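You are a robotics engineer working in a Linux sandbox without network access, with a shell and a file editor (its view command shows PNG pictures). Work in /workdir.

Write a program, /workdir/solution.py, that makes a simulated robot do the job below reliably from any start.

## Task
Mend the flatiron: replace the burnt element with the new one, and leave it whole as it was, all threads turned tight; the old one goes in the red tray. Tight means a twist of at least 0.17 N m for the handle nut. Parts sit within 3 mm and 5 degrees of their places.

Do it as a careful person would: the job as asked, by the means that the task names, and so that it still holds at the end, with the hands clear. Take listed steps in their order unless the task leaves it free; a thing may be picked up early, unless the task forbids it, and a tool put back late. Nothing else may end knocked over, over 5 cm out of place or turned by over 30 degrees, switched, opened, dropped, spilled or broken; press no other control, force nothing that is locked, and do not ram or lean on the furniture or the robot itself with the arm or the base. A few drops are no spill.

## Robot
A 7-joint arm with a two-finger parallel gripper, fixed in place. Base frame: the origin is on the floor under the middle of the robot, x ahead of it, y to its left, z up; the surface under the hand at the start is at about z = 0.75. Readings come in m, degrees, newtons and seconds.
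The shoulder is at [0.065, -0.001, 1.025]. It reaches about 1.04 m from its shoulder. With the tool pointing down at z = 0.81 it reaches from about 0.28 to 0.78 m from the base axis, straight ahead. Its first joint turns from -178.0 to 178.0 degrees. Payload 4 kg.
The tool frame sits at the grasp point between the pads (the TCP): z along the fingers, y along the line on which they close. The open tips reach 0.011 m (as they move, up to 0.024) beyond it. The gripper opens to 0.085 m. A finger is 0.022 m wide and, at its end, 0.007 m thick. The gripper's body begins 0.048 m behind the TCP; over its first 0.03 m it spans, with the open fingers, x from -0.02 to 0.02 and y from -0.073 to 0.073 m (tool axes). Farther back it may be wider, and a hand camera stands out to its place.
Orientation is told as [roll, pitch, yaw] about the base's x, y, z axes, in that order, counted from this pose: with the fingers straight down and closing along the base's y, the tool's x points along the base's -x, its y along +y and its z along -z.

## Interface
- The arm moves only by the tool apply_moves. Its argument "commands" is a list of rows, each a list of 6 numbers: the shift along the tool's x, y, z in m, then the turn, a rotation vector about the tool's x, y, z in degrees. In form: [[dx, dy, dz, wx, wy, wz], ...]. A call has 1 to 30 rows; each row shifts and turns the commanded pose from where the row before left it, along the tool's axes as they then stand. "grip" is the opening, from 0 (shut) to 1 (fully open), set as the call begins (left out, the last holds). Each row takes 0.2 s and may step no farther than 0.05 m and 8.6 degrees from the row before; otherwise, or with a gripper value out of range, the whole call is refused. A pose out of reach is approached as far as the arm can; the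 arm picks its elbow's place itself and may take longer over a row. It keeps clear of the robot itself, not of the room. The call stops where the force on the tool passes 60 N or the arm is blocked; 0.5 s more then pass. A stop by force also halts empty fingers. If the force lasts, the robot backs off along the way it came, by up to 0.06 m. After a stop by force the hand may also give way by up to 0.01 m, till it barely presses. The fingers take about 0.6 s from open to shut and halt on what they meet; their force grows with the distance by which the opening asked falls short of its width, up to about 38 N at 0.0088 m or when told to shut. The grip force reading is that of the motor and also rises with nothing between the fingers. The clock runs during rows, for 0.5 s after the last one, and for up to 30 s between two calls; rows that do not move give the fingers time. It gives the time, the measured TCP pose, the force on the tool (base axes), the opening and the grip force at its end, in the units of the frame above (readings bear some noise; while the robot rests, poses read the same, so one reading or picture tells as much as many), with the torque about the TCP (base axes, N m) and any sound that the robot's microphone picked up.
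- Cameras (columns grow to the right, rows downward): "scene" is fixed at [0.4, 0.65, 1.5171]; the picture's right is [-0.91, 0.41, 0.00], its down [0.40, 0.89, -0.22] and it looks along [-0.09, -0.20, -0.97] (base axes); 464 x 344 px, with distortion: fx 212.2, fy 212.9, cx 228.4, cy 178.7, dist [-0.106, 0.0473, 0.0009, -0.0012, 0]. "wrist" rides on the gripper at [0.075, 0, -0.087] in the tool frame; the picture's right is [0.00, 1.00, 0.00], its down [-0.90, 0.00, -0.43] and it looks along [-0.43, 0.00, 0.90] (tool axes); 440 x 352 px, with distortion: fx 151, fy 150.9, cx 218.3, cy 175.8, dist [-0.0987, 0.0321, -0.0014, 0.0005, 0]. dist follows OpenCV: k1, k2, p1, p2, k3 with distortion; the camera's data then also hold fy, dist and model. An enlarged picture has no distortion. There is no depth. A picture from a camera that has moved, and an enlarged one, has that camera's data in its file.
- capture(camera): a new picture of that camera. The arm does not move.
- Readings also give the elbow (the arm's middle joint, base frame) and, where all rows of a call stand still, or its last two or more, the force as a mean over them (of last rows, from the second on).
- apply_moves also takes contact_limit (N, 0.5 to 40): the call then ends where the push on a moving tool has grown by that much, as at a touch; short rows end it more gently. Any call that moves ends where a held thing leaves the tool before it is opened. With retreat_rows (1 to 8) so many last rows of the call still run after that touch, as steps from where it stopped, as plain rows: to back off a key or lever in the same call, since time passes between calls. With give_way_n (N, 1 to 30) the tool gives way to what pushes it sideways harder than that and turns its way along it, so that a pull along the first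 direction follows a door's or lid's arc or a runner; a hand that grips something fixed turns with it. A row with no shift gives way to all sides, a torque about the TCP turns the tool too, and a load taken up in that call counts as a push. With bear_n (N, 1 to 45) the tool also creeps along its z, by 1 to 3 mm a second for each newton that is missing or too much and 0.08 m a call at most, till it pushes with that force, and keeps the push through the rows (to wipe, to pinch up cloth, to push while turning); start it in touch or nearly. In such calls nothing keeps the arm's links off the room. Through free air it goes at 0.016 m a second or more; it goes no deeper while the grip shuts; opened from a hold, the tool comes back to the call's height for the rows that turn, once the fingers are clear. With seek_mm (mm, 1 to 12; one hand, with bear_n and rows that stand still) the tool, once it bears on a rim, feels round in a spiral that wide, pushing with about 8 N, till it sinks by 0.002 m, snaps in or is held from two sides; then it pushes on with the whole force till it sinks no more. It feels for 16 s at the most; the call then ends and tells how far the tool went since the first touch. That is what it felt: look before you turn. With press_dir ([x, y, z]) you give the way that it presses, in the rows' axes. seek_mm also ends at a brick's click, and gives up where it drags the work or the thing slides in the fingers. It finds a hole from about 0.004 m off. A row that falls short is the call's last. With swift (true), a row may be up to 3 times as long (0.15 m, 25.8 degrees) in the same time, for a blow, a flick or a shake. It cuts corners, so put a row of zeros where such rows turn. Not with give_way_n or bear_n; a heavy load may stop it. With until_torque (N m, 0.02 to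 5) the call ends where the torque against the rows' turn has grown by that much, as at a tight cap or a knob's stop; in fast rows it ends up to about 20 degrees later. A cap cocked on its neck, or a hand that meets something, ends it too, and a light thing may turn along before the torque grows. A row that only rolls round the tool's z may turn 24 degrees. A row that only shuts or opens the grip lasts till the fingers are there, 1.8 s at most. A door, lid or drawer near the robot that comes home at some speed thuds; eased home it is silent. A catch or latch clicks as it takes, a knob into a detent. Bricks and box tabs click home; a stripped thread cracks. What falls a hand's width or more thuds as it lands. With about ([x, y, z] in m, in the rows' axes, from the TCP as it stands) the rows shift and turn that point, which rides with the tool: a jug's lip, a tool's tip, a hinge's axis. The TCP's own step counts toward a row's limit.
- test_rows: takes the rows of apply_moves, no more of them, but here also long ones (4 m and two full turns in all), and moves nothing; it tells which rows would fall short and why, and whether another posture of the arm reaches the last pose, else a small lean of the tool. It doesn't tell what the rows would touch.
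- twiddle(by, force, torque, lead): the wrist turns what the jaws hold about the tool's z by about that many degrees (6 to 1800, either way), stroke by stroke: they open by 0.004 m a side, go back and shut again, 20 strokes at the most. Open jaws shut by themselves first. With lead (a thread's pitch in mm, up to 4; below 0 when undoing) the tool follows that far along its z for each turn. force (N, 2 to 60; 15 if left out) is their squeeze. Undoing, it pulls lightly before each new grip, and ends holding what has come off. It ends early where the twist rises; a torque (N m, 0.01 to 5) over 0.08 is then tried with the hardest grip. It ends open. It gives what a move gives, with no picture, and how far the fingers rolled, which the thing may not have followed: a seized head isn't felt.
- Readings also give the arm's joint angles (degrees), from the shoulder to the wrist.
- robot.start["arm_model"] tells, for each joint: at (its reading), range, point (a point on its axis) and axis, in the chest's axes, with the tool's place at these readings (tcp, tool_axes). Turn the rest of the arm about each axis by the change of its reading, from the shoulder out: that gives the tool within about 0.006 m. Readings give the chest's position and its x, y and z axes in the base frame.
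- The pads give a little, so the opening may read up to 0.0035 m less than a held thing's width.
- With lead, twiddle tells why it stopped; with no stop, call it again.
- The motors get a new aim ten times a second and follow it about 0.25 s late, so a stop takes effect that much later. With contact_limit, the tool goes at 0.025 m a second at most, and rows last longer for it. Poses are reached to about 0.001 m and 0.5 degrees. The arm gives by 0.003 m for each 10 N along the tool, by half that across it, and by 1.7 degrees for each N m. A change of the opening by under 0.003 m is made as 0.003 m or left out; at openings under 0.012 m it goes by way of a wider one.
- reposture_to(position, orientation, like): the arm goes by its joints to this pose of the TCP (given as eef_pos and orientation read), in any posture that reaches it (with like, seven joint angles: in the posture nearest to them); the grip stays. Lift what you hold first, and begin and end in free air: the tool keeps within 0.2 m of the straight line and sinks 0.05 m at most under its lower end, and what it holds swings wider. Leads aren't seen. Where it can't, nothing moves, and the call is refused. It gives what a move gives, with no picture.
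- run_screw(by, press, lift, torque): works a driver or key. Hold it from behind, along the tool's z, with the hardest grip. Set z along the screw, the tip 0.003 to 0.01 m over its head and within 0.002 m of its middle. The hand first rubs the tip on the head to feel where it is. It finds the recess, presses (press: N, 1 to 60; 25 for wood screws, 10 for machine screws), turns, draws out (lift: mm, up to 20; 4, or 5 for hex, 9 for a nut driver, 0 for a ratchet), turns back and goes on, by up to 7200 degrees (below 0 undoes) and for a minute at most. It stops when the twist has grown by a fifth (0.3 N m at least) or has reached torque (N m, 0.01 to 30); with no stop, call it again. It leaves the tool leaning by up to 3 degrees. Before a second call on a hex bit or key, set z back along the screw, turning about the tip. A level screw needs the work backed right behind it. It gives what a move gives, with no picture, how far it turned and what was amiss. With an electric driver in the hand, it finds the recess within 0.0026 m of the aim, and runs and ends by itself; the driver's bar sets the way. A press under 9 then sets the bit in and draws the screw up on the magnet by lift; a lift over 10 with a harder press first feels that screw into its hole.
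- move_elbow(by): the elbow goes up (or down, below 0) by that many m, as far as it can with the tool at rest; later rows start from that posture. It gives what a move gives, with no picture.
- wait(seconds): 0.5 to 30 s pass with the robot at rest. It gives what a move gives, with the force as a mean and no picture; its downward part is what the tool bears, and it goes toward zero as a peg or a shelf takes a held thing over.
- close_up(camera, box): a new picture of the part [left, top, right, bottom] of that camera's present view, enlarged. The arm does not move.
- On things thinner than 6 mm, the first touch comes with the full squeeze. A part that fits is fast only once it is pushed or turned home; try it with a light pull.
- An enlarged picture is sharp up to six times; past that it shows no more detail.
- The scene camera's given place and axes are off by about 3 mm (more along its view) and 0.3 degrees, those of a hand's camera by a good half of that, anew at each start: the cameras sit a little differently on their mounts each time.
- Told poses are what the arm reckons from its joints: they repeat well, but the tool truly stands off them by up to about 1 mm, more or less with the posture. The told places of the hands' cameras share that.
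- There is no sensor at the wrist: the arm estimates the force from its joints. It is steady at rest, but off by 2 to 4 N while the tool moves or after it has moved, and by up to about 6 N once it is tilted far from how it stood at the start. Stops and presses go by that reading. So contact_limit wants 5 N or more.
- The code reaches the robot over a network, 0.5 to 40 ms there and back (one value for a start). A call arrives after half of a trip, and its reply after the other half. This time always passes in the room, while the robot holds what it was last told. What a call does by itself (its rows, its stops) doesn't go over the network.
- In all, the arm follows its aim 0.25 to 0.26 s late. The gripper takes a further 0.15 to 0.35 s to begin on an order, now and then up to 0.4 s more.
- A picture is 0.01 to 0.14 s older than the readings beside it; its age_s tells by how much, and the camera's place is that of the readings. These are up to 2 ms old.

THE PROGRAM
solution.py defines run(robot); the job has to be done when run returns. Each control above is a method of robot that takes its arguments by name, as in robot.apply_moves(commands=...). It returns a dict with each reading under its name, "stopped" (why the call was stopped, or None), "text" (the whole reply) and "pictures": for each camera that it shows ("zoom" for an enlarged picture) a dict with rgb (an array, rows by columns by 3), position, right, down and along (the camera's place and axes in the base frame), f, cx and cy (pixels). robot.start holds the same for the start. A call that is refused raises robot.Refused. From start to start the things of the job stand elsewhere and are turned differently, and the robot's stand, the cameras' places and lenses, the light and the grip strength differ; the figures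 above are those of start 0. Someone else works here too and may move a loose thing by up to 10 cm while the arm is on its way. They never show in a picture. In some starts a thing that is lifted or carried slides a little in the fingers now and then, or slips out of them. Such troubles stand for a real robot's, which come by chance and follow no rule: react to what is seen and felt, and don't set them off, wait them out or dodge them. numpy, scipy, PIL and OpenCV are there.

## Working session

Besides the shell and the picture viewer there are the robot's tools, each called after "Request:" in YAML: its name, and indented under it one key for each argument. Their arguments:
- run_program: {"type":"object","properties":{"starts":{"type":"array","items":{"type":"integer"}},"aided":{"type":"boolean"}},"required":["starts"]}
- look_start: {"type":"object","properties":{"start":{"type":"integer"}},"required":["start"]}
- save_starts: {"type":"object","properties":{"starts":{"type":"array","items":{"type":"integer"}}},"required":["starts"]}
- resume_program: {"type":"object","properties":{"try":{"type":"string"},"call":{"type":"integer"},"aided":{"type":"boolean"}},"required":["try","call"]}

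Start 0 reads:
clock: 0.0
eef_pos: [0.1269, 0.4418, 1.0291]
orientation: [0.0, 0.0, 0.1]
force: [0.0, 0.0, 0.0]
wrist_torque: [0.0, 0.0, 0.0]
opening: 0.0853
finger_force: 0.0
joint angles: [79.7, 20.0, -2.1, 85.0, 0.8, 75.0, 98.1]
elbow: [0.091, 0.14, 1.4199]
chest position: [-0.0001, -0.0001, 1.0247]
chest axes: [[1.0, 0.0, 0.0], [0.0, 1.0, 0.0], [0.0, 0.0, 1.0]]
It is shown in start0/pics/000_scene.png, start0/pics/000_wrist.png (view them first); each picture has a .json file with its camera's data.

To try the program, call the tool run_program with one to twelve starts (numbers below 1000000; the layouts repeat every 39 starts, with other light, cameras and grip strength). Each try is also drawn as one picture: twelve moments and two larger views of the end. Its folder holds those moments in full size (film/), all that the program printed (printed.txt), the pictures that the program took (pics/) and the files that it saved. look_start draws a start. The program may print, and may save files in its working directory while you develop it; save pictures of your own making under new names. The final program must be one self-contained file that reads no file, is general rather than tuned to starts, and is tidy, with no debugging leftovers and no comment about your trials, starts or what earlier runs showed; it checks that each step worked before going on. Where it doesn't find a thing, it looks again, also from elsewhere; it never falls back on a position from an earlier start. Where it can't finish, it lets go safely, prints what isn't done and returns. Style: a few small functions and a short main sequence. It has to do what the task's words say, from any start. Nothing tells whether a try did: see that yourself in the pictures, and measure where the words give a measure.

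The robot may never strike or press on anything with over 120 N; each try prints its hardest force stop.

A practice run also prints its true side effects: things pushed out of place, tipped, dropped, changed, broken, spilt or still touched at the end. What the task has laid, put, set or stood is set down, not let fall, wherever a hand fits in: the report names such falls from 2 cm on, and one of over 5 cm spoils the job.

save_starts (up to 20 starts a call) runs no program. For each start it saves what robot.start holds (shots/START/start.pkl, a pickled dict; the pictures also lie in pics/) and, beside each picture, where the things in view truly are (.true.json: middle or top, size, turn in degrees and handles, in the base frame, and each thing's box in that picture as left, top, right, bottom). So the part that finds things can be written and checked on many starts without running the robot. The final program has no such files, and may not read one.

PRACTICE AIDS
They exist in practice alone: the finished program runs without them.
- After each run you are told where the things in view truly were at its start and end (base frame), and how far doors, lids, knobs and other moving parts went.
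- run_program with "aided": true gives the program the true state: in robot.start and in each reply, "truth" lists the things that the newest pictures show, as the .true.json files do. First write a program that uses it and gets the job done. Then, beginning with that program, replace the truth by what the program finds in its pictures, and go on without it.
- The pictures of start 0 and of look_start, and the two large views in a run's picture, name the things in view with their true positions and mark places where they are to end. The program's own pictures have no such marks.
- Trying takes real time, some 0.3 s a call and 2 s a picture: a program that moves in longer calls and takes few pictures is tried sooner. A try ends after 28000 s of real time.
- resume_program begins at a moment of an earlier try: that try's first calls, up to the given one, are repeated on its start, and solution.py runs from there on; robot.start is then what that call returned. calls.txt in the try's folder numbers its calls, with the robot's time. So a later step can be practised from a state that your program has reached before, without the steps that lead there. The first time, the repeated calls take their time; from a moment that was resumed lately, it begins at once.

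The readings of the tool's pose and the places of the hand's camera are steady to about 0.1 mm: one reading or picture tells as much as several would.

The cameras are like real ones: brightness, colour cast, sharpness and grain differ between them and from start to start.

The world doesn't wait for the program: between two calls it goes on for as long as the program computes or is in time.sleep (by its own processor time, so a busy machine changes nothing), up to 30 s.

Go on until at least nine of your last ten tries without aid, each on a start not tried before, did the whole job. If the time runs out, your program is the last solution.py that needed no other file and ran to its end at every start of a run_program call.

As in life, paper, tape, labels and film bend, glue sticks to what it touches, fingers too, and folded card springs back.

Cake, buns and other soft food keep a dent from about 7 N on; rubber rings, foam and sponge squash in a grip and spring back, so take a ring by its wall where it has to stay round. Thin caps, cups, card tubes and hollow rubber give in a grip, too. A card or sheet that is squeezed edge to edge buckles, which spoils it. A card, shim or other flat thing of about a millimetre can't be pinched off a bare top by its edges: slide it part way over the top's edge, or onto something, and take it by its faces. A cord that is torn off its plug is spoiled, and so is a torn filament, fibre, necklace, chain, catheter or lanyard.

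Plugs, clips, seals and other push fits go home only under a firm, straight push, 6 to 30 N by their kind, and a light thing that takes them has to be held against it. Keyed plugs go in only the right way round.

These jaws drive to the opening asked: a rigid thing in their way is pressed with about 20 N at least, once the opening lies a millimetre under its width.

```bash
cd /workdir; ls -laR . | head -50; cat start0/pics/*.json; nproc; free -g; python3 --version
```

```text
.:
total 16
drwxr-xr-x  4 agent agent 4096 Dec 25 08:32 .
drwxr-xr-x 22 root  root  4096 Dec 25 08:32 ..
drwxr-xr-x  2 agent agent 4096 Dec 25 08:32 pics
drwxr-xr-x  3 agent agent 4096 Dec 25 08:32 start0

./pics:
total 8
drwxr-xr-x 2 agent agent 4096 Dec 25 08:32 .
drwxr-xr-x 4 agent agent 4096 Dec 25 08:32 ..

./start0:
total 12
drwxr-xr-x 3 agent agent 4096 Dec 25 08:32 .
drwxr-xr-x 4 agent agent 4096 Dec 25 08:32 ..
drwxr-xr-x 2 agent agent 4096 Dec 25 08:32 pics

./start0/pics:
total 472
drwxr-xr-x 2 agent agent   4096 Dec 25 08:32 .
drwxr-xr-x 3 agent agent   4096 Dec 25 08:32 ..
-rw-r--r-- 1 agent agent    270 Jan  1  1970 000_scene.json
-rw-r--r-- 1 agent agent 226139 Jan  1  1970 000_scene.png
-rw-r--r-- 1 agent agent    274 Jan  1  1970 000_wrist.json
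-rw-r--r-- 1 agent agent 233621 Jan  1  1970 000_wrist.png
{"position": [0.4, 0.65, 1.5171], "right": [-0.9116, 0.411, 0.0], "down": [0.4006, 0.8887, -0.2229], "along": [-0.0916, -0.2032, -0.9748], "f": 212.2, "cx": 228.4, "cy": 178.7, "fy": 212.9, "dist": [-0.106, 0.0473, 0.0009, -0.0012, 0], "model": "radial", "age_s": 0.113}{"position": [0.052, 0.4418, 1.1157], "right": [-0.0019, 1.0, -0.0006], "down": [0.9025, 0.0019, 0.4308], "along": [0.4308, 0.0003, -0.9025], "f": 151.0, "cx": 218.3, "cy": 175.8, "fy": 150.9, "dist": [-0.0987, 0.0321, -0.0014, 0.0005, 0], "model": "radial", "age_s": 0.092}2
               total        used        free      shared  buff/cache   available
Mem:               3           0           3           0           0           3
Swap:              0           0           0
Python 3.13.15
```

View /workdir/start0/pics/000_scene.png

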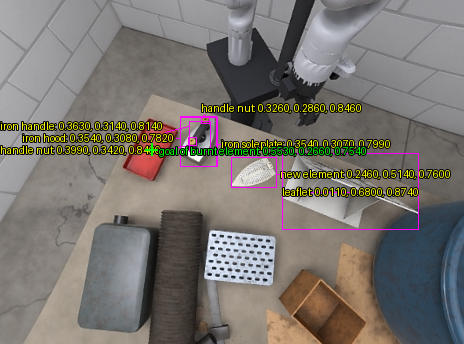

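View /workdir/start0/pics/000_wrist.png

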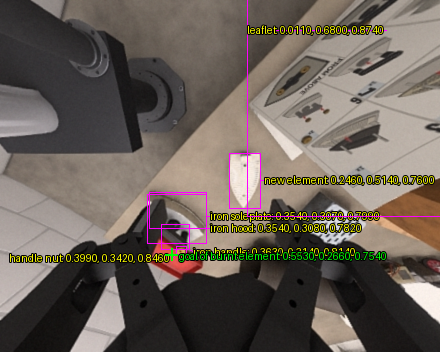

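Request:
save_starts:
  starts: [0,1,2,3,4,5,6,7,8,9,10,11,12,13,14,15,16,17,18,19]

```text
shots/0: start.pkl, pics/000_scene.true.json, pics/000_wrist.true.json
shots/1: start.pkl, pics/000_scene.true.json, pics/000_wrist.true.json
shots/2: start.pkl, pics/000_scene.true.json, pics/000_wrist.true.json
shots/3: start.pkl, pics/000_scene.true.json, pics/000_wrist.true.json
shots/4: start.pkl, pics/000_scene.true.json, pics/000_wrist.true.json
shots/5: start.pkl, pics/000_scene.true.json, pics/000_wrist.true.json
shots/6: start.pkl, pics/000_scene.true.json, pics/000_wrist.true.json
shots/7: start.pkl, pics/000_scene.true.json, pics/000_wrist.true.json
shots/8: start.pkl, pics/000_scene.true.json, pics/000_wrist.true.json
shots/9: start.pkl, pics/000_scene.true.json, pics/000_wrist.true.json
shots/10: start.pkl, pics/000_scene.true.json, pics/000_wrist.true.json
shots/11: start.pkl, pics/000_scene.true.json, pics/000_wrist.true.json
shots/12: start.pkl, pics/000_scene.true.json, pics/000_wrist.true.json
shots/13: start.pkl, pics/000_scene.true.json, pics/000_wrist.true.json
shots/14: start.pkl, pics/000_scene.true.json, pics/000_wrist.true.json
shots/15: start.pkl, pics/000_scene.true.json, pics/000_wrist.true.json
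shots/16: start.pkl, pics/000_scene.true.json, pics/000_wrist.true.json
shots/17: start.pkl, pics/000_scene.true.json, pics/000_wrist.true.json
shots/18: start.pkl, pics/000_scene.true.json, pics/000_wrist.true.json
shots/19: start.pkl, pics/000_scene.true.json, pics/000_wrist.true.json
```

Request:
look_start:
  start: 1

```text
clock: 0.0
eef_pos: [0.4459, 0.0171, 1.0766]
orientation: [0.0, -0.1, -0.1]
force: [0.0, 0.0, 0.0]
wrist_torque: [0.0, 0.0, 0.0]
opening: 0.0851
finger_force: 0.1
joint angles: [126.0, -37.6, 82.8, 90.8, 37.4, 93.7, 137.8]
elbow: [0.217, -0.197, 1.3621]
chest position: [-0.0002, -0.0, 1.0247]
chest axes: [[1.0, 0.0, 0.0], [0.0, 1.0, 0.0], [0.0, 0.0, 1.0]]
pictures: runs/002_start1/pics/000_scene.png, runs/002_start1/pics/000_wrist.png
```

```bash
cd /workdir; ls -R shots/0 runs; cat shots/0/pics/*.true.json; python3 -c "
import pickle
d=pickle.load(open('shots/0/start.pkl','rb'))
for k,v in d.items():
    if k=='pictures':
        for c,p in v.items(): print(c,{a:(b if a!='rgb' else b.shape) for a,b in p.items()})
    else: print(k,repr(v))
"; pip list 2>/dev/null
```

```text
runs:
002_start1

runs/002_start1:
pics

runs/002_start1/pics:
000_scene.json
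000_scene.png
000_wrist.json
000_wrist.png

shots/0:
pics
start.pkl

shots/0/pics:
000_scene.json
000_scene.png
000_scene.true.json
000_wrist.json
000_wrist.png
000_wrist.true.json
{"time_s": 0.0, "things": [{"name": "iron soleplate", "centre": [0.354, 0.307, 0.799], "size": [0.2, 0.104, 0.098], "yaw": -142.0, "tilt": 0, "foot_top_z": [0.75, 0.847], "box": [180, 117, 217, 166]}, {"name": "iron hood", "centre": [0.354, 0.308, 0.782], "size": [0.197, 0.102, 0.042], "yaw": -142.0, "tilt": 0, "foot_top_z": [0.76, 0.803], "box": [180, 116, 216, 166]}, {"name": "iron handle", "centre": [0.363, 0.314, 0.814], "size": [0.12, 0.024, 0.05], "yaw": -142.0, "tilt": 0, "foot_top_z": [0.789, 0.839], "box": [189, 121, 210, 151]}, {"name": "new element", "centre": [0.246, 0.514, 0.76], "size": [0.168, 0.082, 0.02], "yaw": 3.0, "tilt": 0, "foot_top_z": [0.75, 0.77], "box": [231, 157, 276, 187]}, {"name": "handle nut", "centre": [0.399, 0.342, 0.846], "size": [0.025, 0.025, 0.014], "yaw": -142.0, "tilt": 0, "foot_top_z": [0.839, 0.853], "box": [188, 137, 196, 145]}, {"name": "handle nut", "centre": [0.326, 0.286, 0.846], "size": [0.025, 0.025, 0.014], "yaw": -142.0, "tilt": 0, "foot_top_z": [0.839, 0.853], "box": [201, 116, 209, 123]}, {"name": "red tray", "top": [0.553, 0.266, 0.754], "size": [0.12, 0.21], "yaw": 134.0}, {"name": "leaflet", "centre": [0.011, 0.68, 0.874], "size": [0.3, 0.183, 0.248], "yaw": -46.0, "tilt": 0, "foot_top_z": [0.75, 0.998], "box": [282, 153, 418, 229]}]}{"time_s": 0.0, "things": [{"name": "iron soleplate", "centre": [0.354, 0.307, 0.799], "size": [0.2, 0.104, 0.098], "yaw": -142.0, "tilt": 0, "foot_top_z": [0.75, 0.847], "box": [149, 192, 206, 228]}, {"name": "iron hood", "centre": [0.354, 0.308, 0.782], "size": [0.197, 0.102, 0.042], "yaw": -142.0, "tilt":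 0, "foot_top_z": [0.76, 0.803], "box": [147, 194, 206, 243]}, {"name": "iron handle", "centre": [0.363, 0.314, 0.814], "size": [0.12, 0.024, 0.05], "yaw": -142.0, "tilt": 0, "foot_top_z": [0.789, 0.839], "box": [161, 224, 189, 249]}, {"name": "new element", "centre": [0.246, 0.514, 0.76], "size": [0.168, 0.082, 0.02], "yaw": 3.0, "tilt": 0, "foot_top_z": [0.75, 0.77], "box": [229, 153, 260, 208]}, {"name": "handle nut", "centre": [0.399, 0.342, 0.846], "size": [0.025, 0.025, 0.014], "yaw": -142.0, "tilt": 0, "foot_top_z": [0.839, 0.853], "box": [176, 246, 186, 254]}, {"name": "handle nut", "centre": [0.326, 0.286, 0.846], "size": [0.025, 0.025, 0.014], "yaw": -142.0, "tilt": 0, "foot_top_z": [0.839, 0.853]}, {"name": "red tray", "top": [0.553, 0.266, 0.754], "size": [0.12, 0.21], "yaw": 134.0}, {"name": "leaflet", "centre": [0.011, 0.68, 0.874], "size": [0.3, 0.183, 0.248], "yaw": -46.0, "tilt": 0, "foot_top_z": [0.75, 0.998], "box": [247, -151, 628, 216]}]}stopped None
text 'clock: 0.0\neef_pos: [0.1269, 0.4418, 1.0291]\norientation: [0.0, 0.0, 0.1]\nforce: [0.0, 0.0, 0.0]\nwrist_torque: [0.0, 0.0, 0.0]\nopening: 0.0853\nfinger_force: 0.0\njoint angles: [79.7, 20.0, -2.1, 85.0, 0.8, 75.0, 98.1]\nelbow: [0.091, 0.14, 1.4199]\nchest position: [-0.0001, -0.0001, 1.0247]\nchest axes: [[1.0, 0.0, 0.0], [0.0, 1.0, 0.0], [0.0, 0.0, 1.0]]'
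clock 0.0
eef_pos [0.1269, 0.4418, 1.0291]
orientation [0.0, 0.0, 0.1]
force [0.0, 0.0, 0.0]
wrist_torque [0.0, 0.0, 0.0]
opening 0.0853
finger_force 0.0
joint angles [79.7, 20.0, -2.1, 85.0, 0.8, 75.0, 98.1]
elbow [0.091, 0.14, 1.4199]
chest position [-0.0001, -0.0001, 1.0247]
chest axes [[1.0, 0.0, 0.0], [0.0, 1.0, 0.0], [0.0, 0.0, 1.0]]
scene {'position': array([0.4   , 0.65  , 1.5171]), 'right': array([-0.9116,  0.411 ,  0.    ]), 'down': array([ 0.4006,  0.8887, -0.2229]), 'along': array([-0.0916, -0.2032, -0.9748]), 'f': 212.2, 'cx': 228.4, 'cy': 178.7, 'fy': 212.9, 'dist': array([-0.106 ,  0.0473,  0.0009, -0.0012,  0.    ]), 'model': 'radial', 'age_s': 0.113, 'rgb': (344, 464, 3)}
wrist {'position': array([0.052 , 0.4418, 1.1157]), 'right': array([-1.9e-03,  1.0e+00, -6.0e-04]), 'down': array([0.9025, 0.0019, 0.4308]), 'along': array([ 4.308e-01,  3.000e-04, -9.025e-01]), 'f': 151.0, 'cx': 218.3, 'cy': 175.8, 'fy': 150.9, 'dist': array([-0.0987,  0.0321, -0.0014,  0.0005,  0.    ]), 'model': 'radial', 'age_s': 0.092, 'rgb': (352, 440, 3)}
arm_model {'at': [79.74, 20.01, -2.12, 85.05, 0.77, 74.99, 98.15], 'range': [[-175.0, 175.0], [-126.0, 126.0], [-175.0, 175.0], [2.0, 145.0], [-175.0, 175.0], [-117.0, 117.0], [-175.0, 175.0]], 'point': [[0.06, 0.0, -0.1284], [0.0653, -0.001, 0.0], [0.0844, 0.0687, 0.1977], [0.0909, 0.1405, 0.3954], [0.1129, 0.3407, 0.3414], [0.1271, 0.442, 0.3139], [0.1269, 0.4419, 0.1465]], 'axis': [[0.0, 0.0, 1.0], [-0.984, 0.1781, 0.0], [-0.0609, -0.3367, -0.9396], [-0.9895, 0.1438, 0.0127], [-0.1356, -0.9562, 0.2596], [-0.9901, 0.1404, -0.0003], [-0.0002, 0.0007, 1.0]], 'slides': [False, False, False, False, False, False, False], 'tcp': [0.1269, 0.4418, 0.0044], 'tool_axes': [[-1.0, -0.0014, -0.0002], [-0.0014, 1.0, -0.0007], [0.0002, -0.0007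, -1.0]]}
```

View /workdir/runs/002_start1/pics/000_scene.png

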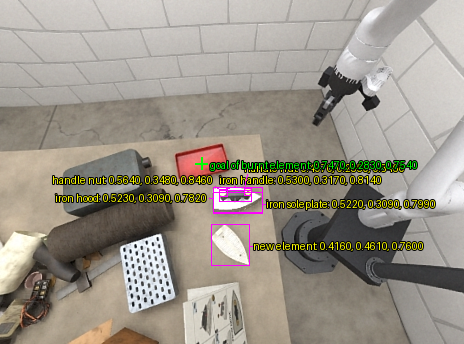

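View /workdir/runs/002_start1/pics/000_wrist.png

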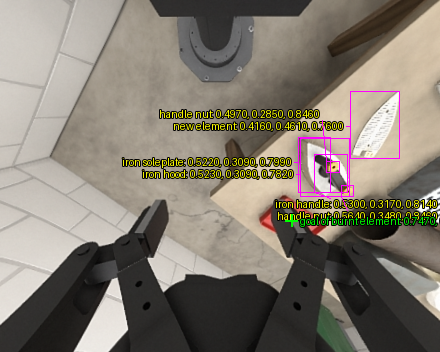

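Request:
save_starts:
  starts: [20,21,22,23,24,25,26,27,28,29,30,31,32,33,34,35,36,37,38]

```text
shots/20: start.pkl, pics/000_scene.true.json, pics/000_wrist.true.json
shots/21: start.pkl, pics/000_scene.true.json, pics/000_wrist.true.json
shots/22: start.pkl, pics/000_scene.true.json, pics/000_wrist.true.json
shots/23: start.pkl, pics/000_scene.true.json, pics/000_wrist.true.json
shots/24: start.pkl, pics/000_scene.true.json, pics/000_wrist.true.json
shots/25: start.pkl, pics/000_scene.true.json, pics/000_wrist.true.json
shots/26: start.pkl, pics/000_scene.true.json, pics/000_wrist.true.json
shots/27: start.pkl, pics/000_scene.true.json, pics/000_wrist.true.json
shots/28: start.pkl, pics/000_scene.true.json, pics/000_wrist.true.json
shots/29: start.pkl, pics/000_scene.true.json, pics/000_wrist.true.json
shots/30: start.pkl, pics/000_scene.true.json, pics/000_wrist.true.json
shots/31: start.pkl, pics/000_scene.true.json, pics/000_wrist.true.json
shots/32: start.pkl, pics/000_scene.true.json, pics/000_wrist.true.json
shots/33: start.pkl, pics/000_scene.true.json, pics/000_wrist.true.json
shots/34: start.pkl, pics/000_scene.true.json, pics/000_wrist.true.json
shots/35: start.pkl, pics/000_scene.true.json, pics/000_wrist.true.json
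shots/36: start.pkl, pics/000_scene.true.json, pics/000_wrist.true.json
shots/37: start.pkl, pics/000_scene.true.json, pics/000_wrist.true.json
shots/38: start.pkl, pics/000_scene.true.json, pics/000_wrist.true.json
```

```bash
cd /workdir; mkdir -p view; cat > mont.py <<'E'
import pickle, numpy as np, cv2, json
for g in range(0,39,12):
    ims=[]
    for s in range(g,min(g+12,39)):
        d=pickle.load(open(f'shots/{s}/start.pkl','rb'))
        im=d['pictures']['scene']['rgb'][...,::-1].copy()
        im=cv2.resize(im,(464,344))
        cv2.putText(im,str(s),(5,20),0,0.7,(0,255,255),2)
        ims.append(im)
    while len(ims)%4: ims.append(np.zeros_like(ims[0]))
    cv2.imwrite(f'view/m{g}.png',np.vstack([np.hstack(ims[i:i+4]) for i in range(0,len(ims),4)]))
for s in range(39):
    d=pickle.load(open(f'shots/{s}/start.pkl','rb'))
    t={}
    for c in ('scene','wrist'):
        for x in json.load(open(f'shots/{s}/pics/000_{c}.true.json'))['things']:
            t[x['name']]=x
    print(s,d['eef_pos'],d['pictures']['scene']['position'].round(2),d['pictures']['scene']['rgb'].shape, d['pictures']['wrist']['rgb'].shape)
    for k,x in t.items(): print('    ',k,x.get('centre',x.get('top')),x['size'],x['yaw'])
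E
python3 mont.py > all.txt; head -90 all.txt
```

```text
0 [0.1269, 0.4418, 1.0291] [0.4  0.65 1.52] (344, 464, 3) (352, 440, 3)
     iron soleplate [0.354, 0.307, 0.799] [0.2, 0.104, 0.098] -142.0
     iron hood [0.354, 0.308, 0.782] [0.197, 0.102, 0.042] -142.0
     iron handle [0.363, 0.314, 0.814] [0.12, 0.024, 0.05] -142.0
     new element [0.246, 0.514, 0.76] [0.168, 0.082, 0.02] 3.0
     handle nut [0.326, 0.286, 0.846] [0.025, 0.025, 0.014] -142.0
     red tray [0.553, 0.266, 0.754] [0.12, 0.21] 134.0
     leaflet [0.011, 0.68, 0.874] [0.3, 0.183, 0.248] -46.0
1 [0.4459, 0.0171, 1.0766] [0.4  0.5  1.52] (344, 464, 3) (352, 440, 3)
     iron soleplate [0.522, 0.309, 0.799] [0.2, 0.104, 0.098] -137.0
     iron hood [0.523, 0.309, 0.782] [0.197, 0.102, 0.042] -137.0
     iron handle [0.53, 0.317, 0.814] [0.12, 0.024, 0.05] -137.0
     new element [0.416, 0.461, 0.76] [0.168, 0.082, 0.02] 175.0
     handle nut [0.497, 0.285, 0.846] [0.025, 0.025, 0.014] -137.0
     red tray [0.747, 0.283, 0.754] [0.12, 0.21] 145.0
2 [0.4557, 0.0264, 1.1149] [0.22 0.5  1.52] (344, 464, 3) (352, 440, 3)
     iron soleplate [0.336, 0.377, 0.799] [0.2, 0.104, 0.098] 165.0
     iron hood [0.337, 0.377, 0.782] [0.197, 0.102, 0.042] 165.0
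     iron handle [0.347, 0.374, 0.814] [0.12, 0.024, 0.05] 165.0
     new element [0.075, 0.528, 0.76] [0.168, 0.082, 0.02] -50.0
     handle nut [0.302, 0.386, 0.846] [0.025, 0.025, 0.014] 165.0
     red tray [0.568, 0.235, 0.764] [0.13, 0.22, 0.028] -35.0
3 [0.028, 0.3752, 1.0675] [0.05 0.65 1.52] (344, 464, 3) (352, 440, 3)
     iron soleplate [0.477, 0.404, 0.799] [0.2, 0.104, 0.098] -117.0
     iron hood [0.477, 0.404, 0.782] [0.197, 0.102, 0.042] -117.0
     iron handle [0.482, 0.414, 0.814] [0.12, 0.024, 0.05] -117.0
     new element [0.294, 0.504, 0.76] [0.168, 0.082, 0.02] 106.0
     handle nut [0.461, 0.373, 0.846] [0.025, 0.025, 0.014] -117.0
     red tray [0.669, 0.323, 0.754] [0.12, 0.21] 133.0
4 [0.0416, 0.3744, 1.1148] [0.22 0.65 1.52] (344, 464, 3) (352, 440, 3)
     iron soleplate [0.522, 0.462, 0.799] [0.2, 0.104, 0.098] -128.0
     iron hood [0.522, 0.463, 0.782] [0.197, 0.102, 0.042] -128.0
     iron handle [0.529, 0.471, 0.814] [0.12, 0.024, 0.05] -128.0
     new element [0.315, 0.527, 0.76] [0.168, 0.082, 0.02] -37.0
     handle nut [0.5, 0.435, 0.846] [0.025, 0.025, 0.014] -128.0
     red tray [0.698, 0.303, 0.754] [0.12, 0.21] 101.0
5 [0.4593, -0.0272, 1.1026] [0.05 0.65 1.52] (344, 464, 3) (352, 440, 3)
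     iron soleplate [0.485, 0.429, 0.799] [0.2, 0.104, 0.098] -123.0
     iron hood [0.485, 0.43, 0.782] [0.197, 0.102, 0.042] -123.0
     iron handle [0.491, 0.439, 0.814] [0.12, 0.024, 0.05] -123.0
     new element [0.287, 0.544, 0.76] [0.168, 0.082, 0.02] 62.0
     handle nut [0.466, 0.4, 0.846] [0.025, 0.025, 0.014] -123.0
     red tray [0.662, 0.326, 0.754] [0.12, 0.21] 139.0
6 [0.4597, -0.0057, 1.069] [0.05 0.5  1.52] (344, 464, 3) (352, 440, 3)
     iron soleplate [0.478, 0.406, 0.799] [0.2, 0.104, 0.098] -121.0
     iron hood [0.479, 0.406, 0.782] [0.197, 0.102, 0.042] -121.0
     iron handle [0.484, 0.415, 0.814] [0.12, 0.024, 0.05] -121.0
     new element [0.331, 0.544, 0.76] [0.168, 0.082, 0.02] 62.0
     handle nut [0.46, 0.376, 0.846] [0.025, 0.025, 0.014] -121.0
     red tray [0.69, 0.301, 0.754] [0.12, 0.21] 131.0
7 [0.3523, 0.2282, 1.0991] [0.4  0.5  1.52] (344, 464, 3) (352, 440, 3)
     iron soleplate [0.399, 0.371, 0.799] [0.2, 0.104, 0.098] 163.0
     iron hood [0.4, 0.371, 0.782] [0.197, 0.102, 0.042] 163.0
     iron handle [0.41, 0.368, 0.814] [0.12, 0.024, 0.05] 163.0
     new element [0.197, 0.467, 0.76] [0.168, 0.082, 0.02] 43.0
     handle nut [0.366, 0.381, 0.846] [0.025, 0.025, 0.014] 163.0
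     red tray [0.612, 0.273, 0.764] [0.13, 0.22, 0.028] -38.0
8 [0.2844, 0.3782, 1.0413] [0.4  0.65 1.36] (344, 464, 3) (352, 440, 3)
     iron soleplate [0.521, 0.454, 0.799] [0.2, 0.104, 0.098] -133.0
     iron hood [0.522, 0.454, 0.782] [0.197, 0.102, 0.042] -133.0
     iron handle [0.529, 0.462, 0.814] [0.12, 0.024, 0.05] -133.0
     new element [0.288, 0.431, 0.76] [0.168, 0.082, 0.02] 148.0
     handle nut [0.498, 0.428, 0.846] [0.025, 0.025, 0.014] -133.0
     red tray [0.673, 0.26, 0.754] [0.12, 0.21] 151.0
     leaflet [0.301, 0.669, 0.874] [0.3, 0.183, 0.248] -41.0
9 [0.4534, 0.3199, 1.0323] [0.4  0.65 1.52] (344, 464, 3) (352, 440, 3)
     iron soleplate [0.457, 0.483, 0.799] [0.2, 0.104, 0.098] -169.0
     iron hood [0.457, 0.483, 0.782] [0.197, 0.102, 0.042] -169.0
     iron handle [0.467, 0.485, 0.814] [0.12, 0.024, 0.05] -169.0
     new element [0.304, 0.585, 0.76] [0.168, 0.082, 0.02] 62.0
     handle nut [0.422, 0.477, 0.846] [0.025, 0.025, 0.014] -169.0
     red tray [0.603, 0.325, 0.764] [0.13, 0.22, 0.028] -51.0
10 [0.4306, 0.1608, 1.1063] [0.22 0.5  1.52] (344, 464, 3) (352, 440, 3)
     iron soleplate [0.474, 0.509, 0.799] [0.2, 0.104, 0.098] -102.0
     iron hood [0.474, 0.509, 0.782] [0.197, 0.102, 0.042] -102.0
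     iron handle [0.476, 0.52, 0.814] [0.12, 0.024, 0.05] -102.0
     new element [0.343, 0.657, 0.76] [0.168, 0.082, 0.02] 15.0
     handle nut [0.466, 0.475, 0.846] [0.025, 0.025, 0.014] -102.0
     red tray [0.655, 0.34, 0.754] [0.12, 0.21] 136.0
11 [0.0775, 0.3681, 1.1255] [0.4  0.65 1.52] (344, 464, 3) (352, 440, 3)
     iron soleplate [0.534, 0.438, 0.799] [0.2, 0.104, 0.098] -144.0
     iron hood [0.534, 0.438, 0.782] [0.197, 0.102, 0.042] -144.0
     iron handle [0.543, 0.444, 0.814] [0.12, 0.024, 0.05] -144.0
     new element [0.359, 0.574, 0.76] [0.168, 0.082, 0.02] 52.0
     handle nut [0.506, 0.417, 0.846] [0.025, 0.025, 0.014] -144.0
     red tray [0.671, 0.31, 0.754] [0.12, 0.21] 147.0
12 [0.0325, 0.4292, 1.0882] [0.22 0.65 1.52] (344, 464, 3) (352, 440, 3)
     iron soleplate [0.429, 0.438, 0.799] [0.2, 0.104, 0.098] -173.0
     iron hood [0.429, 0.438, 0.782] [0.197, 0.102, 0.042] -173.0
     iron handle [0.44, 0.439, 0.814] [0.12, 0.024, 0.05] -173.0
```

View /workdir/view/m0.png

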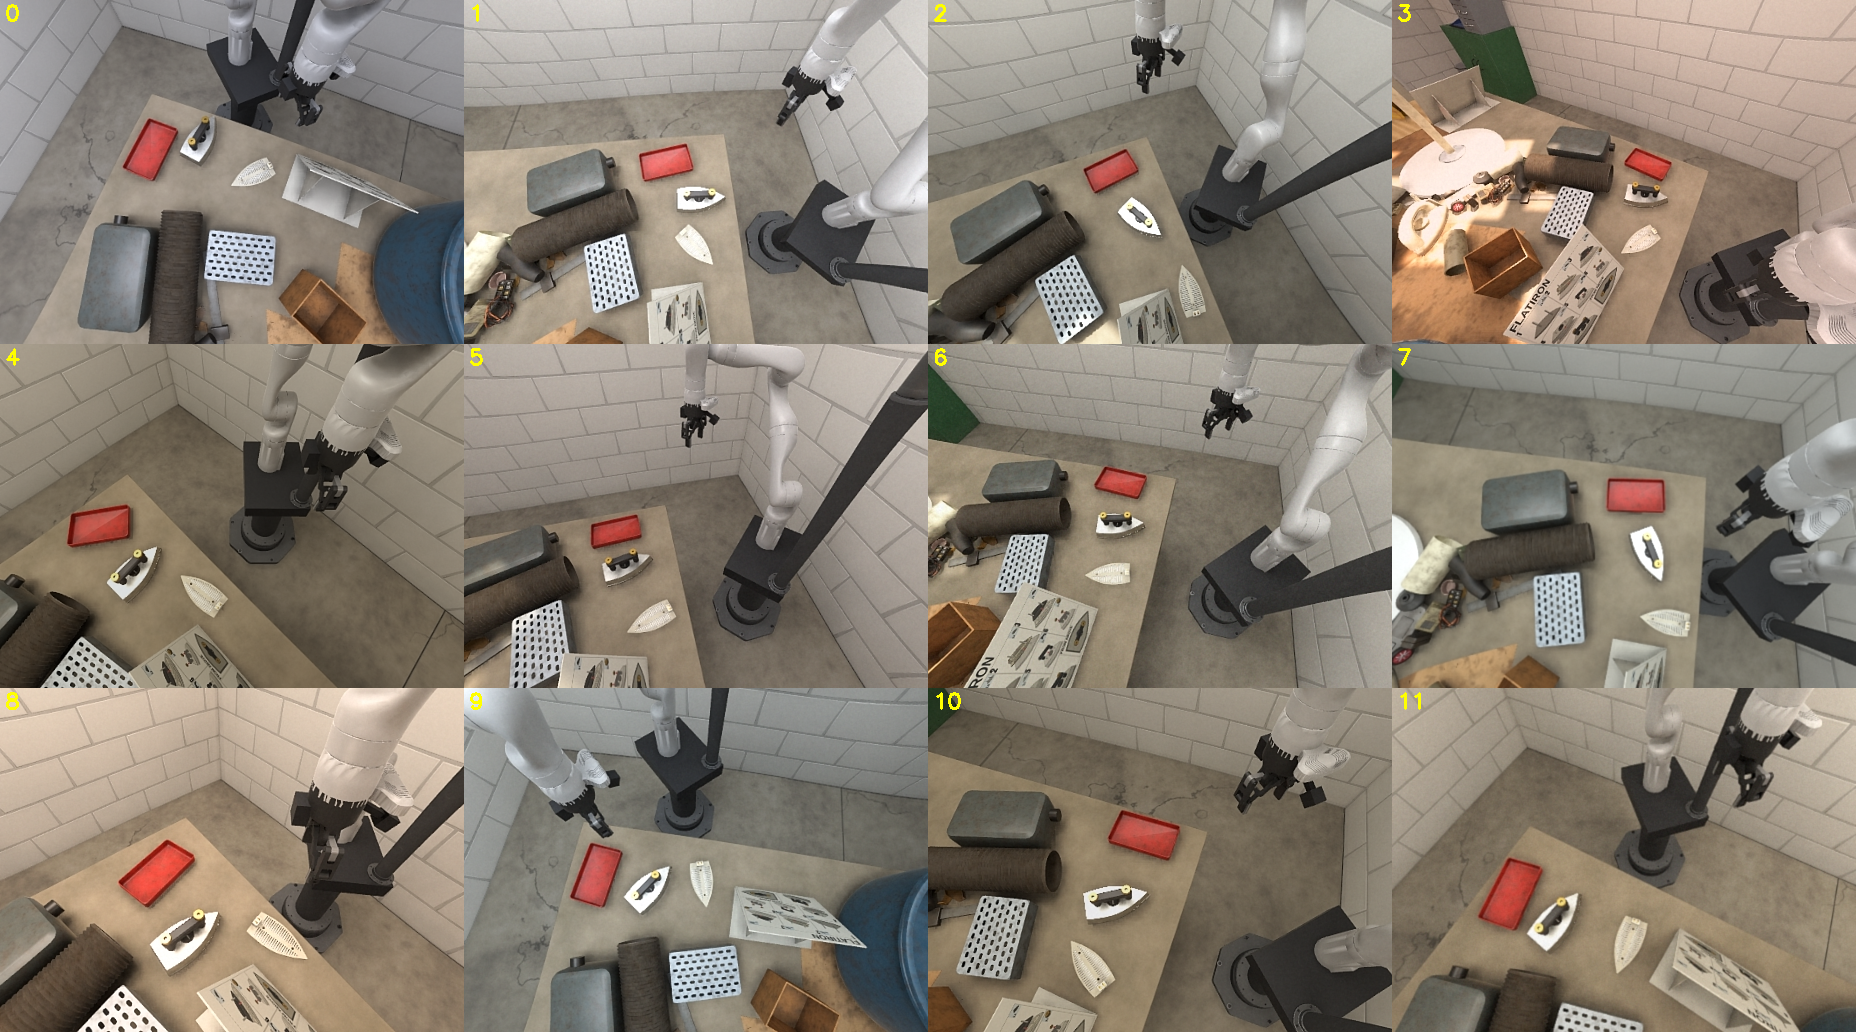

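View /workdir/view/m12.png

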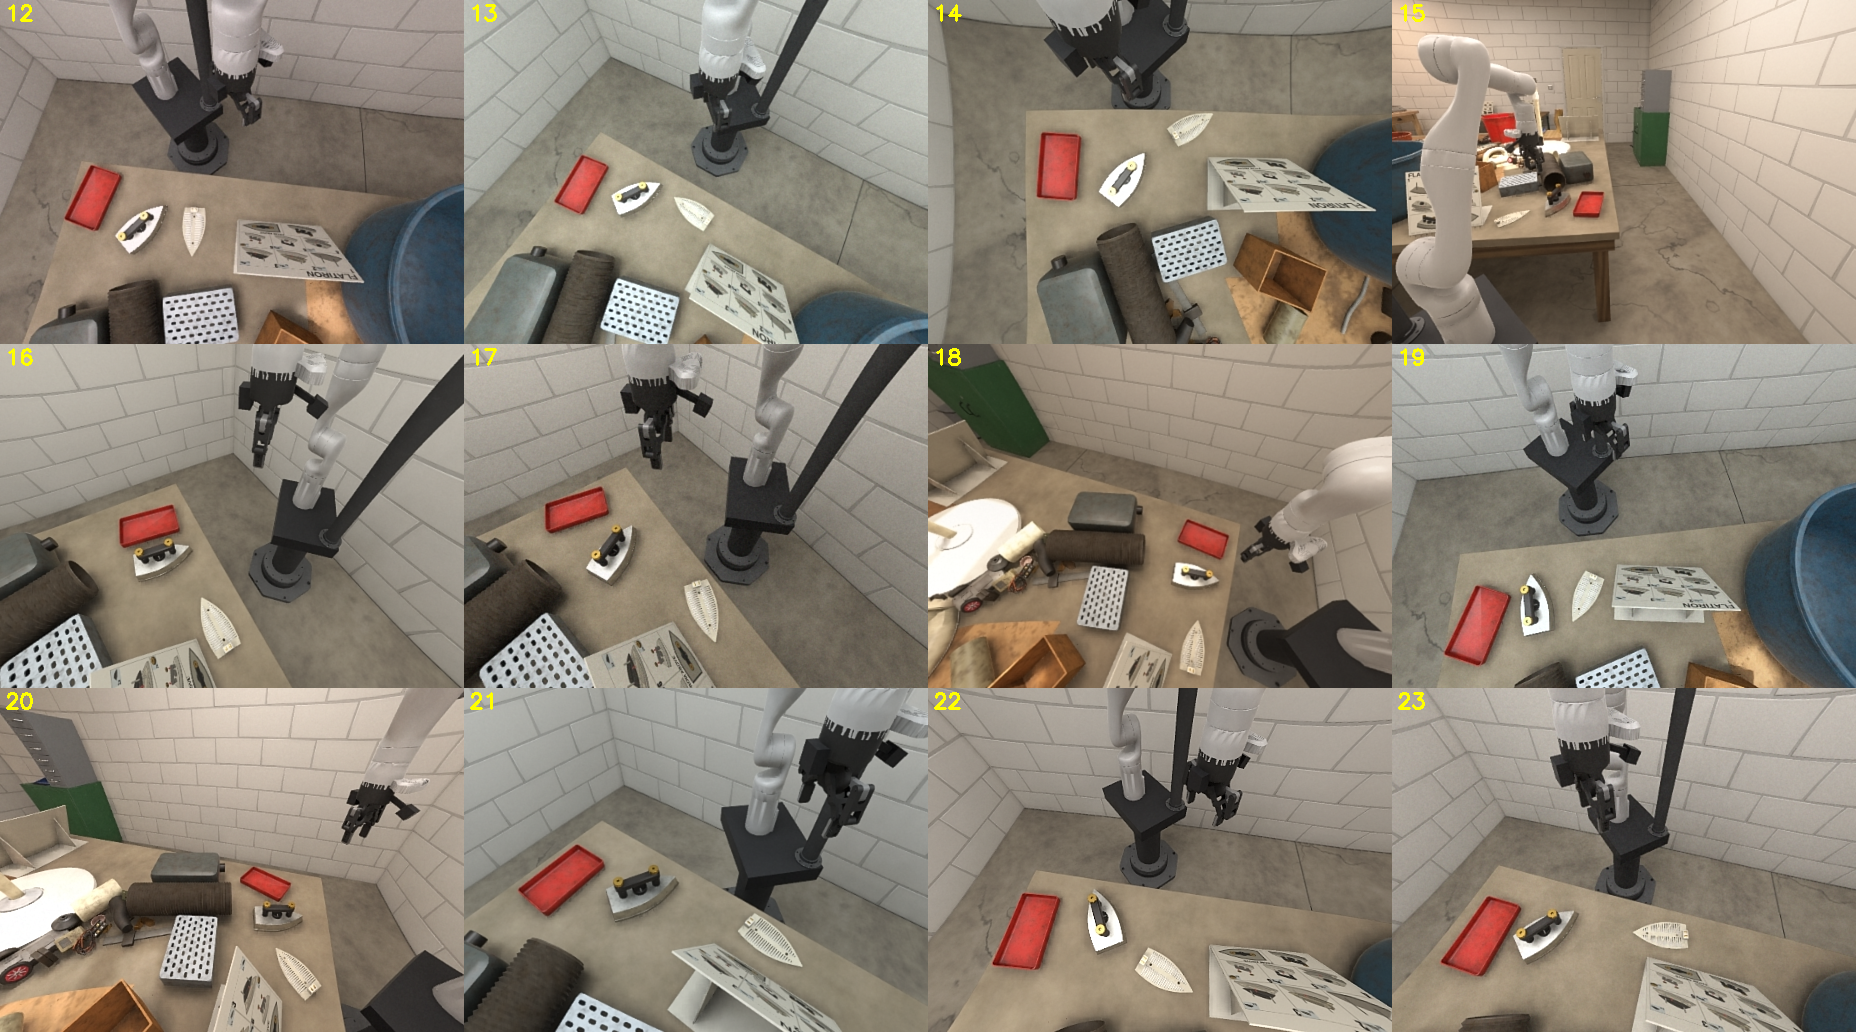

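```bash
cd /workdir; cat > tab.py <<'E'
import pickle, numpy as np, json
for s in range(39):
    d=pickle.load(open(f'shots/{s}/start.pkl','rb'))
    t={}
    for c in ('scene','wrist'):
        for x in json.load(open(f'shots/{s}/pics/000_{c}.true.json'))['things']:
            t[x['name']]=x
    f=lambda k:(lambda x:'%.2f,%.2f r%.2f y%4d'%(*x.get('centre',x.get('top'))[:2],np.hypot(*x.get('centre',x.get('top'))[:2]),x['yaw']))(t[k]) if k in t else '-'
    print(s,np.round(d['eef_pos'],2),'I',f('iron hood'),'N',f('new element'),'T',f('red tray'),'L',f('leaflet'), [k for k in t if k not in ('iron hood','new element','red tray','leaflet','iron soleplate','iron handle','handle nut')], t['iron soleplate']['foot_top_z'][0])
E
python3 tab.py
```

```text
0 [0.13 0.44 1.03] I 0.35,0.31 r0.47 y-142 N 0.25,0.51 r0.57 y   3 T 0.55,0.27 r0.61 y 134 L 0.01,0.68 r0.68 y -46 [] 0.75
1 [0.45 0.02 1.08] I 0.52,0.31 r0.61 y-137 N 0.42,0.46 r0.62 y 175 T 0.75,0.28 r0.80 y 145 L - [] 0.75
2 [0.46 0.03 1.11] I 0.34,0.38 r0.51 y 165 N 0.07,0.53 r0.53 y -50 T 0.57,0.23 r0.61 y -35 L - [] 0.75
3 [0.03 0.38 1.07] I 0.48,0.40 r0.63 y-117 N 0.29,0.50 r0.58 y 106 T 0.67,0.32 r0.74 y 133 L - [] 0.75
4 [0.04 0.37 1.11] I 0.52,0.46 r0.70 y-128 N 0.32,0.53 r0.61 y -37 T 0.70,0.30 r0.76 y 101 L - [] 0.75
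5 [ 0.46 -0.03  1.1 ] I 0.48,0.43 r0.65 y-123 N 0.29,0.54 r0.62 y  62 T 0.66,0.33 r0.74 y 139 L - [] 0.75
6 [ 0.46 -0.01  1.07] I 0.48,0.41 r0.63 y-121 N 0.33,0.54 r0.64 y  62 T 0.69,0.30 r0.75 y 131 L - [] 0.75
7 [0.35 0.23 1.1 ] I 0.40,0.37 r0.55 y 163 N 0.20,0.47 r0.51 y  43 T 0.61,0.27 r0.67 y -38 L - [] 0.75
8 [0.28 0.38 1.04] I 0.52,0.45 r0.69 y-133 N 0.29,0.43 r0.52 y 148 T 0.67,0.26 r0.72 y 151 L 0.30,0.67 r0.73 y -41 [] 0.75
9 [0.45 0.32 1.03] I 0.46,0.48 r0.66 y-169 N 0.30,0.58 r0.66 y  62 T 0.60,0.33 r0.69 y -51 L - [] 0.75
10 [0.43 0.16 1.11] I 0.47,0.51 r0.70 y-102 N 0.34,0.66 r0.74 y  15 T 0.66,0.34 r0.74 y 136 L - [] 0.75
11 [0.08 0.37 1.13] I 0.53,0.44 r0.69 y-144 N 0.36,0.57 r0.68 y  52 T 0.67,0.31 r0.74 y 147 L - [] 0.75
12 [0.03 0.43 1.09] I 0.43,0.44 r0.61 y-173 N 0.31,0.56 r0.64 y  50 T 0.53,0.23 r0.58 y 123 L 0.11,0.79 r0.80 y -43 [] 0.75
13 [0.28 0.37 1.1 ] I 0.56,0.43 r0.71 y-168 N 0.38,0.54 r0.66 y -51 T 0.78,0.33 r0.85 y 143 L - [] 0.75
14 [0.32 0.32 1.04] I 0.45,0.44 r0.63 y-173 N 0.17,0.48 r0.51 y 167 T 0.59,0.26 r0.64 y -49 L - [] 0.75
15 [0.46 0.29 1.04] I 0.59,0.38 r0.70 y-154 N 0.40,0.46 r0.61 y  -6 T 0.72,0.24 r0.76 y -54 L - [] 0.75
16 [0.25 0.28 1.13] I 0.51,0.43 r0.67 y-141 N 0.28,0.57 r0.64 y -43 T 0.64,0.32 r0.71 y 126 L - [] 0.75
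17 [0.34 0.31 1.09] I 0.50,0.42 r0.65 y-107 N 0.20,0.55 r0.58 y 117 T 0.71,0.28 r0.77 y 122 L - [] 0.75
18 [0.46 0.3  1.03] I 0.51,0.42 r0.66 y-126 N 0.30,0.54 r0.62 y -39 T 0.65,0.29 r0.72 y -50 L - [] 0.75
19 [0.16 0.39 1.12] I 0.57,0.42 r0.71 y-128 N 0.46,0.53 r0.70 y  15 T 0.74,0.32 r0.81 y 114 L - [] 0.75
20 [0.45 0.11 1.12] I 0.52,0.27 r0.58 y-121 N 0.34,0.34 r0.49 y   3 T 0.72,0.18 r0.74 y 113 L - [] 0.75
21 [0.14 0.35 1.09] I 0.47,0.24 r0.52 y-164 N 0.17,0.43 r0.46 y 126 T 0.71,0.14 r0.72 y 136 L 0.27,0.58 r0.63 y -45 [] 0.75
22 [0.11 0.45 1.03] I 0.45,0.44 r0.63 y-104 N 0.39,0.68 r0.79 y 113 T 0.66,0.34 r0.74 y 139 L - [] 0.75
23 [0.3  0.35 1.1 ] I 0.51,0.39 r0.64 y-172 N 0.21,0.56 r0.59 y -34 T 0.69,0.29 r0.75 y 136 L - [] 0.75
24 [0.22 0.3  1.13] I 0.53,0.30 r0.61 y-133 N 0.39,0.40 r0.56 y   8 T 0.66,0.15 r0.68 y 129 L 0.22,0.61 r0.65 y -37 [] 0.75
25 [-0.04  0.37  1.08] I 0.41,0.52 r0.66 y -88 N 0.18,0.60 r0.63 y -46 T 0.58,0.37 r0.69 y 150 L - [] 0.75
26 [0.32 0.32 1.1 ] I 0.44,0.48 r0.66 y-102 N 0.15,0.60 r0.61 y -74 T 0.59,0.30 r0.67 y -48 L - [] 0.75
27 [0.52 0.16 1.09] I 0.52,0.42 r0.67 y-123 N 0.36,0.52 r0.63 y -48 T 0.61,0.26 r0.67 y -44 L - [] 0.75
28 [0.24 0.29 1.11] I 0.56,0.43 r0.71 y-138 N 0.22,0.60 r0.63 y 123 T 0.73,0.34 r0.80 y 134 L - [] 0.75
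29 [0.48 0.25 1.08] I 0.59,0.38 r0.70 y 165 N 0.32,0.51 r0.60 y -28 T 0.73,0.18 r0.75 y -34 L - [] 0.75
30 [0.55 0.16 1.05] I 0.53,0.33 r0.63 y-172 N 0.39,0.42 r0.57 y-140 T 0.69,0.19 r0.72 y -41 L - [] 0.75
31 [0.08 0.37 1.1 ] I 0.47,0.47 r0.66 y-132 N 0.26,0.54 r0.60 y 169 T 0.60,0.35 r0.69 y 132 L - [] 0.75
32 [0.48 0.07 1.04] I 0.33,0.31 r0.45 y -80 N 0.13,0.50 r0.52 y -46 T 0.54,0.19 r0.58 y -38 L - [] 0.75
33 [0.45 0.09 1.06] I 0.43,0.44 r0.62 y-171 N 0.16,0.52 r0.55 y -54 T 0.59,0.32 r0.67 y -36 L - [] 0.75
34 [0.26 0.27 1.12] I 0.43,0.46 r0.62 y-107 N 0.11,0.54 r0.55 y 170 T 0.54,0.24 r0.59 y 100 L - [] 0.75
35 [0.51 0.01 1.06] I 0.45,0.39 r0.60 y-117 N 0.23,0.53 r0.57 y -58 T 0.74,0.23 r0.77 y -55 L - [] 0.75
36 [0.39 0.22 1.09] I 0.60,0.30 r0.67 y-126 N 0.45,0.41 r0.61 y 179 T 0.82,0.25 r0.86 y 130 L - [] 0.75
37 [0.25 0.37 1.07] I 0.53,0.41 r0.67 y -87 N 0.31,0.49 r0.58 y -49 T 0.75,0.28 r0.81 y 136 L 0.35,0.73 r0.81 y -45 [] 0.75
38 [0.05 0.46 1.04] I 0.39,0.42 r0.57 y-177 N 0.22,0.52 r0.57 y  22 T 0.54,0.22 r0.58 y 137 L 0.02,0.69 r0.69 y -44 [] 0.75
```

```bash
cd /workdir; cat > base.py <<'E'
import numpy as np, cv2
from scipy.spatial.transform import Rotation as Rot
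R0 = np.diag([-1.0, 1.0, -1.0])
def rot_of(rpy): return Rot.from_euler('xyz', rpy, degrees=True).as_matrix() @ R0
def down(yaw, pitch=0): return Rot.from_euler('z', yaw, degrees=True).as_matrix() @ Rot.from_euler('y', pitch, degrees=True).as_matrix() @ R0
class Arm:
    def __init__(s, robot):
        s.r = robot; s.last = robot.start
    @property
    def p(s): return np.array(s.last['eef_pos'])
    @property
    def R(s): return rot_of(s.last['orientation'])
    def rows(s, p, R, step=0.04, ang=8.0):
        p0, Ra = s.p, s.R
        w = Rot.from_matrix(Ra.T @ R).as_rotvec(degrees=True)
        n = int(max(1, np.ceil(np.linalg.norm(p - p0) / step), np.ceil(np.linalg.norm(w) / ang)))
        out = []
        for i in range(n):
            out.append([*(Ra.T @ (p - p0) / n), *(w / n)])
            Ra = Ra @ Rot.from_rotvec(w / n, degrees=True).as_matrix()
        return [[float(x) for x in r] for r in out]
    def go(s, p, R=None, step=0.04, **kw):
        rows = s.rows(np.array(p, float), s.R if R is None else R, step)
        for i in range(0, len(rows), 30):
            s.last = s.r.apply_moves(commands=rows[i:i+30], **kw)
            if s.last['stopped']: break
        return s.last
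E
cat base.py > solution.py; cat >> solution.py <<'E'
def run(robot):
    a = Arm(robot)
    print(robot.start.get('truth'))
    r = robot.close_up(camera='scene', box=[230,120,430,270]); print(r['text']); print({k:(v if k!='rgb' else v.shape) for k,v in r['pictures']['zoom'].items()})
    # leaflet at .11,.79 ; faces the robot
    n = np.array([np.cos(np.radians(47)), np.sin(np.radians(47)), 0])
    L = np.array([0.11,0.79,0.87])
    r = a.go(L - 0.2*n + [0,0,0.12], down(47, -30)); print(r['text'], r.keys(), r['pictures'].keys())
    r = robot.capture(camera='wrist')
    for box in ([110,30,330,206],[110,30,220,118],[220,30,330,118],[110,118,220,206],[220,118,330,206]):
        r = robot.close_up(camera='wrist', box=box)
    a.go([0.40,0.44,1.0], down(0))
    r = robot.capture(camera='wrist')
    r = robot.close_up(camera='wrist', box=[140,60,300,188])
    a.go([0.40,0.44,0.9], down(97))
    r = robot.capture(camera='wrist')
    r = robot.close_up(camera='wrist', box=[110,60,330,236])
    a.go([0.31,0.56,0.9], down(50))
    a.go([0.31,0.56,0.84], down(50))
    r = robot.capture(camera='wrist')
    r = robot.close_up(camera='wrist', box=[110,60,330,236])
    a.go([0.31,0.56,1.0], down(50))
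E
```

```text
(no output)
```

Request:
run_program:
  starts: [12]
  aided: true

```text
start 12: the program ran to its end; ended at 17 s after 19 calls; force stops 0; side effects: none; picture: runs/004_start12/film.png
truly, at the start (base frame, m): iron soleplate middle [0.429, 0.438, 0.799], turned -173.0 degrees; iron hood middle [0.429, 0.438, 0.782], turned -173.0 degrees; iron handle middle [0.44, 0.439, 0.814], turned -173.0 degrees; new element middle [0.309, 0.558, 0.76], turned 50.0 degrees; handle nut middle [0.485, 0.444, 0.846], turned -173.0 degrees; handle nut middle [0.394, 0.434, 0.846], turned -173.0 degrees; red tray top [0.531, 0.231, 0.754], turned 123.0 degrees; leaflet middle [0.114, 0.791, 0.874], turned -43.0 degrees
truly, at the end (base frame, m): iron soleplate middle [0.429, 0.438, 0.799], turned -173.0 degrees; iron hood middle [0.429, 0.438, 0.782], turned -173.0 degrees; iron handle middle [0.44, 0.439, 0.814], turned -173.0 degrees; new element middle [0.309, 0.558, 0.76], turned 50.0 degrees; handle nut middle [0.485, 0.444, 0.846], turned -173.0 degrees; handle nut middle [0.394, 0.434, 0.846], turned -173.0 degrees; red tray top [0.531, 0.231, 0.754], turned 123.0 degrees; upturned basket middle [0.441, 0.787, 0.786], turned 150.0 degrees; leaflet middle [0.114, 0.791, 0.874], turned -43.0 degrees; air filter middle [0.644, 0.755, 0.817], turned -117.0 degrees
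[{'name': 'iron soleplate', 'centre': [0.429, 0.438, 0.799], 'size': [0.2, 0.104, 0.098], 'yaw': -173.0, 'tilt': 0, 'foot_top_z': [0.75, 0.847]}, {'name': 'iron hood', 'centre': [0.429, 0.438, 0.782], 'size': [0.197, 0.102, 0.042], 'yaw': -173.0, 'tilt': 0, 'foot_top_z': [0.76, 0.803]}, {'name': 'iron handle', 'centre': [0.44, 0.439, 0.814], 'size': [0.12, 0.024, 0.05], 'yaw': -173.0, 'tilt': 0, 'foot_top_z': [0.789, 0.839]}, {'name': 'new element', 'centre': [0.309, 0.558, 0.76], 'size': [0.168, 0.082, 0.02], 'yaw': 50.0, 'tilt': 0, 'foot_top_z': [0.75, 0.77]}, {'name': 'handle nut', 'centre': [0.485, 0.444, 0.846], 'size': [0.025, 0.025, 0.014], 'yaw': -173.0, 'tilt': 0, 'foot_top_z': [0.839, 0.853]}, {'name': 'handle nut', 'centre': [0.394, 0.434, 0.846], 'size': [0.025, 0.025, 0.014], 'yaw': -173.0, 'tilt': 0, 'foot_top_z': [0.839, 0.853]}, {'name': 'red tray', 'top': [0.531, 0.231, 0.754], 'size': [0.12, 0.21], 'yaw': 123.0}, {'name': 'leaflet', 'centre': [0.114, 0.791, 0.874], 'size': [0.3, 0.183, 0.248], 'yaw': -43.0, 'tilt': 0, 'foot_top_z': [0.75, 0.998]}]
2.17 times; it has an f, cx and cy of its own
{'position': array([0.22  , 0.65  , 1.5171]), 'right': array([-0.7819,  0.6234,  0.    ]), 'down': array([ 0.6014,  0.7543, -0.2633]), 'along': array([-0.1642, -0.2059, -0.9647]), 'f': 460.6, 'cx': -3.6, 'cy': 137.0, 'age_s': 0.028, 'rgb': (348, 464, 3)}
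clock: 2.7
eef_pos: [-0.0265, 0.6434, 0.9909]
orientation: [-0.2, -29.9, 47.3]
force: [-1.3, -1.1, -3.0]
wrist_torque: [0.37, -0.24, -0.28]
opening: 0.0853
finger_force: 0.1
joint angles: [102.8, 39.8, -13.7, 67.9, 40.1, 65.2, 99.9]
elbow: [0.0059, 0.263, 1.3487]
joints allow a turn about the tool's z of: [20.0, -80.0]
chest position: [0.0, 0.0002, 1.0248]
chest axes: [[1.0, 0.0, 0.0], [0.0, 1.0, 0.0], [0.0, 0.0, 1.0]] dict_keys(['stopped', 'text', 'clock', 'eef_pos', 'orientation', 'force', 'wrist_torque', 'opening', 'finger_force', 'joint angles', 'elbow', "joints allow a turn about the tool's z of", 'chest position', 'chest axes', 'truth', 'pictures']) dict_keys([])
```

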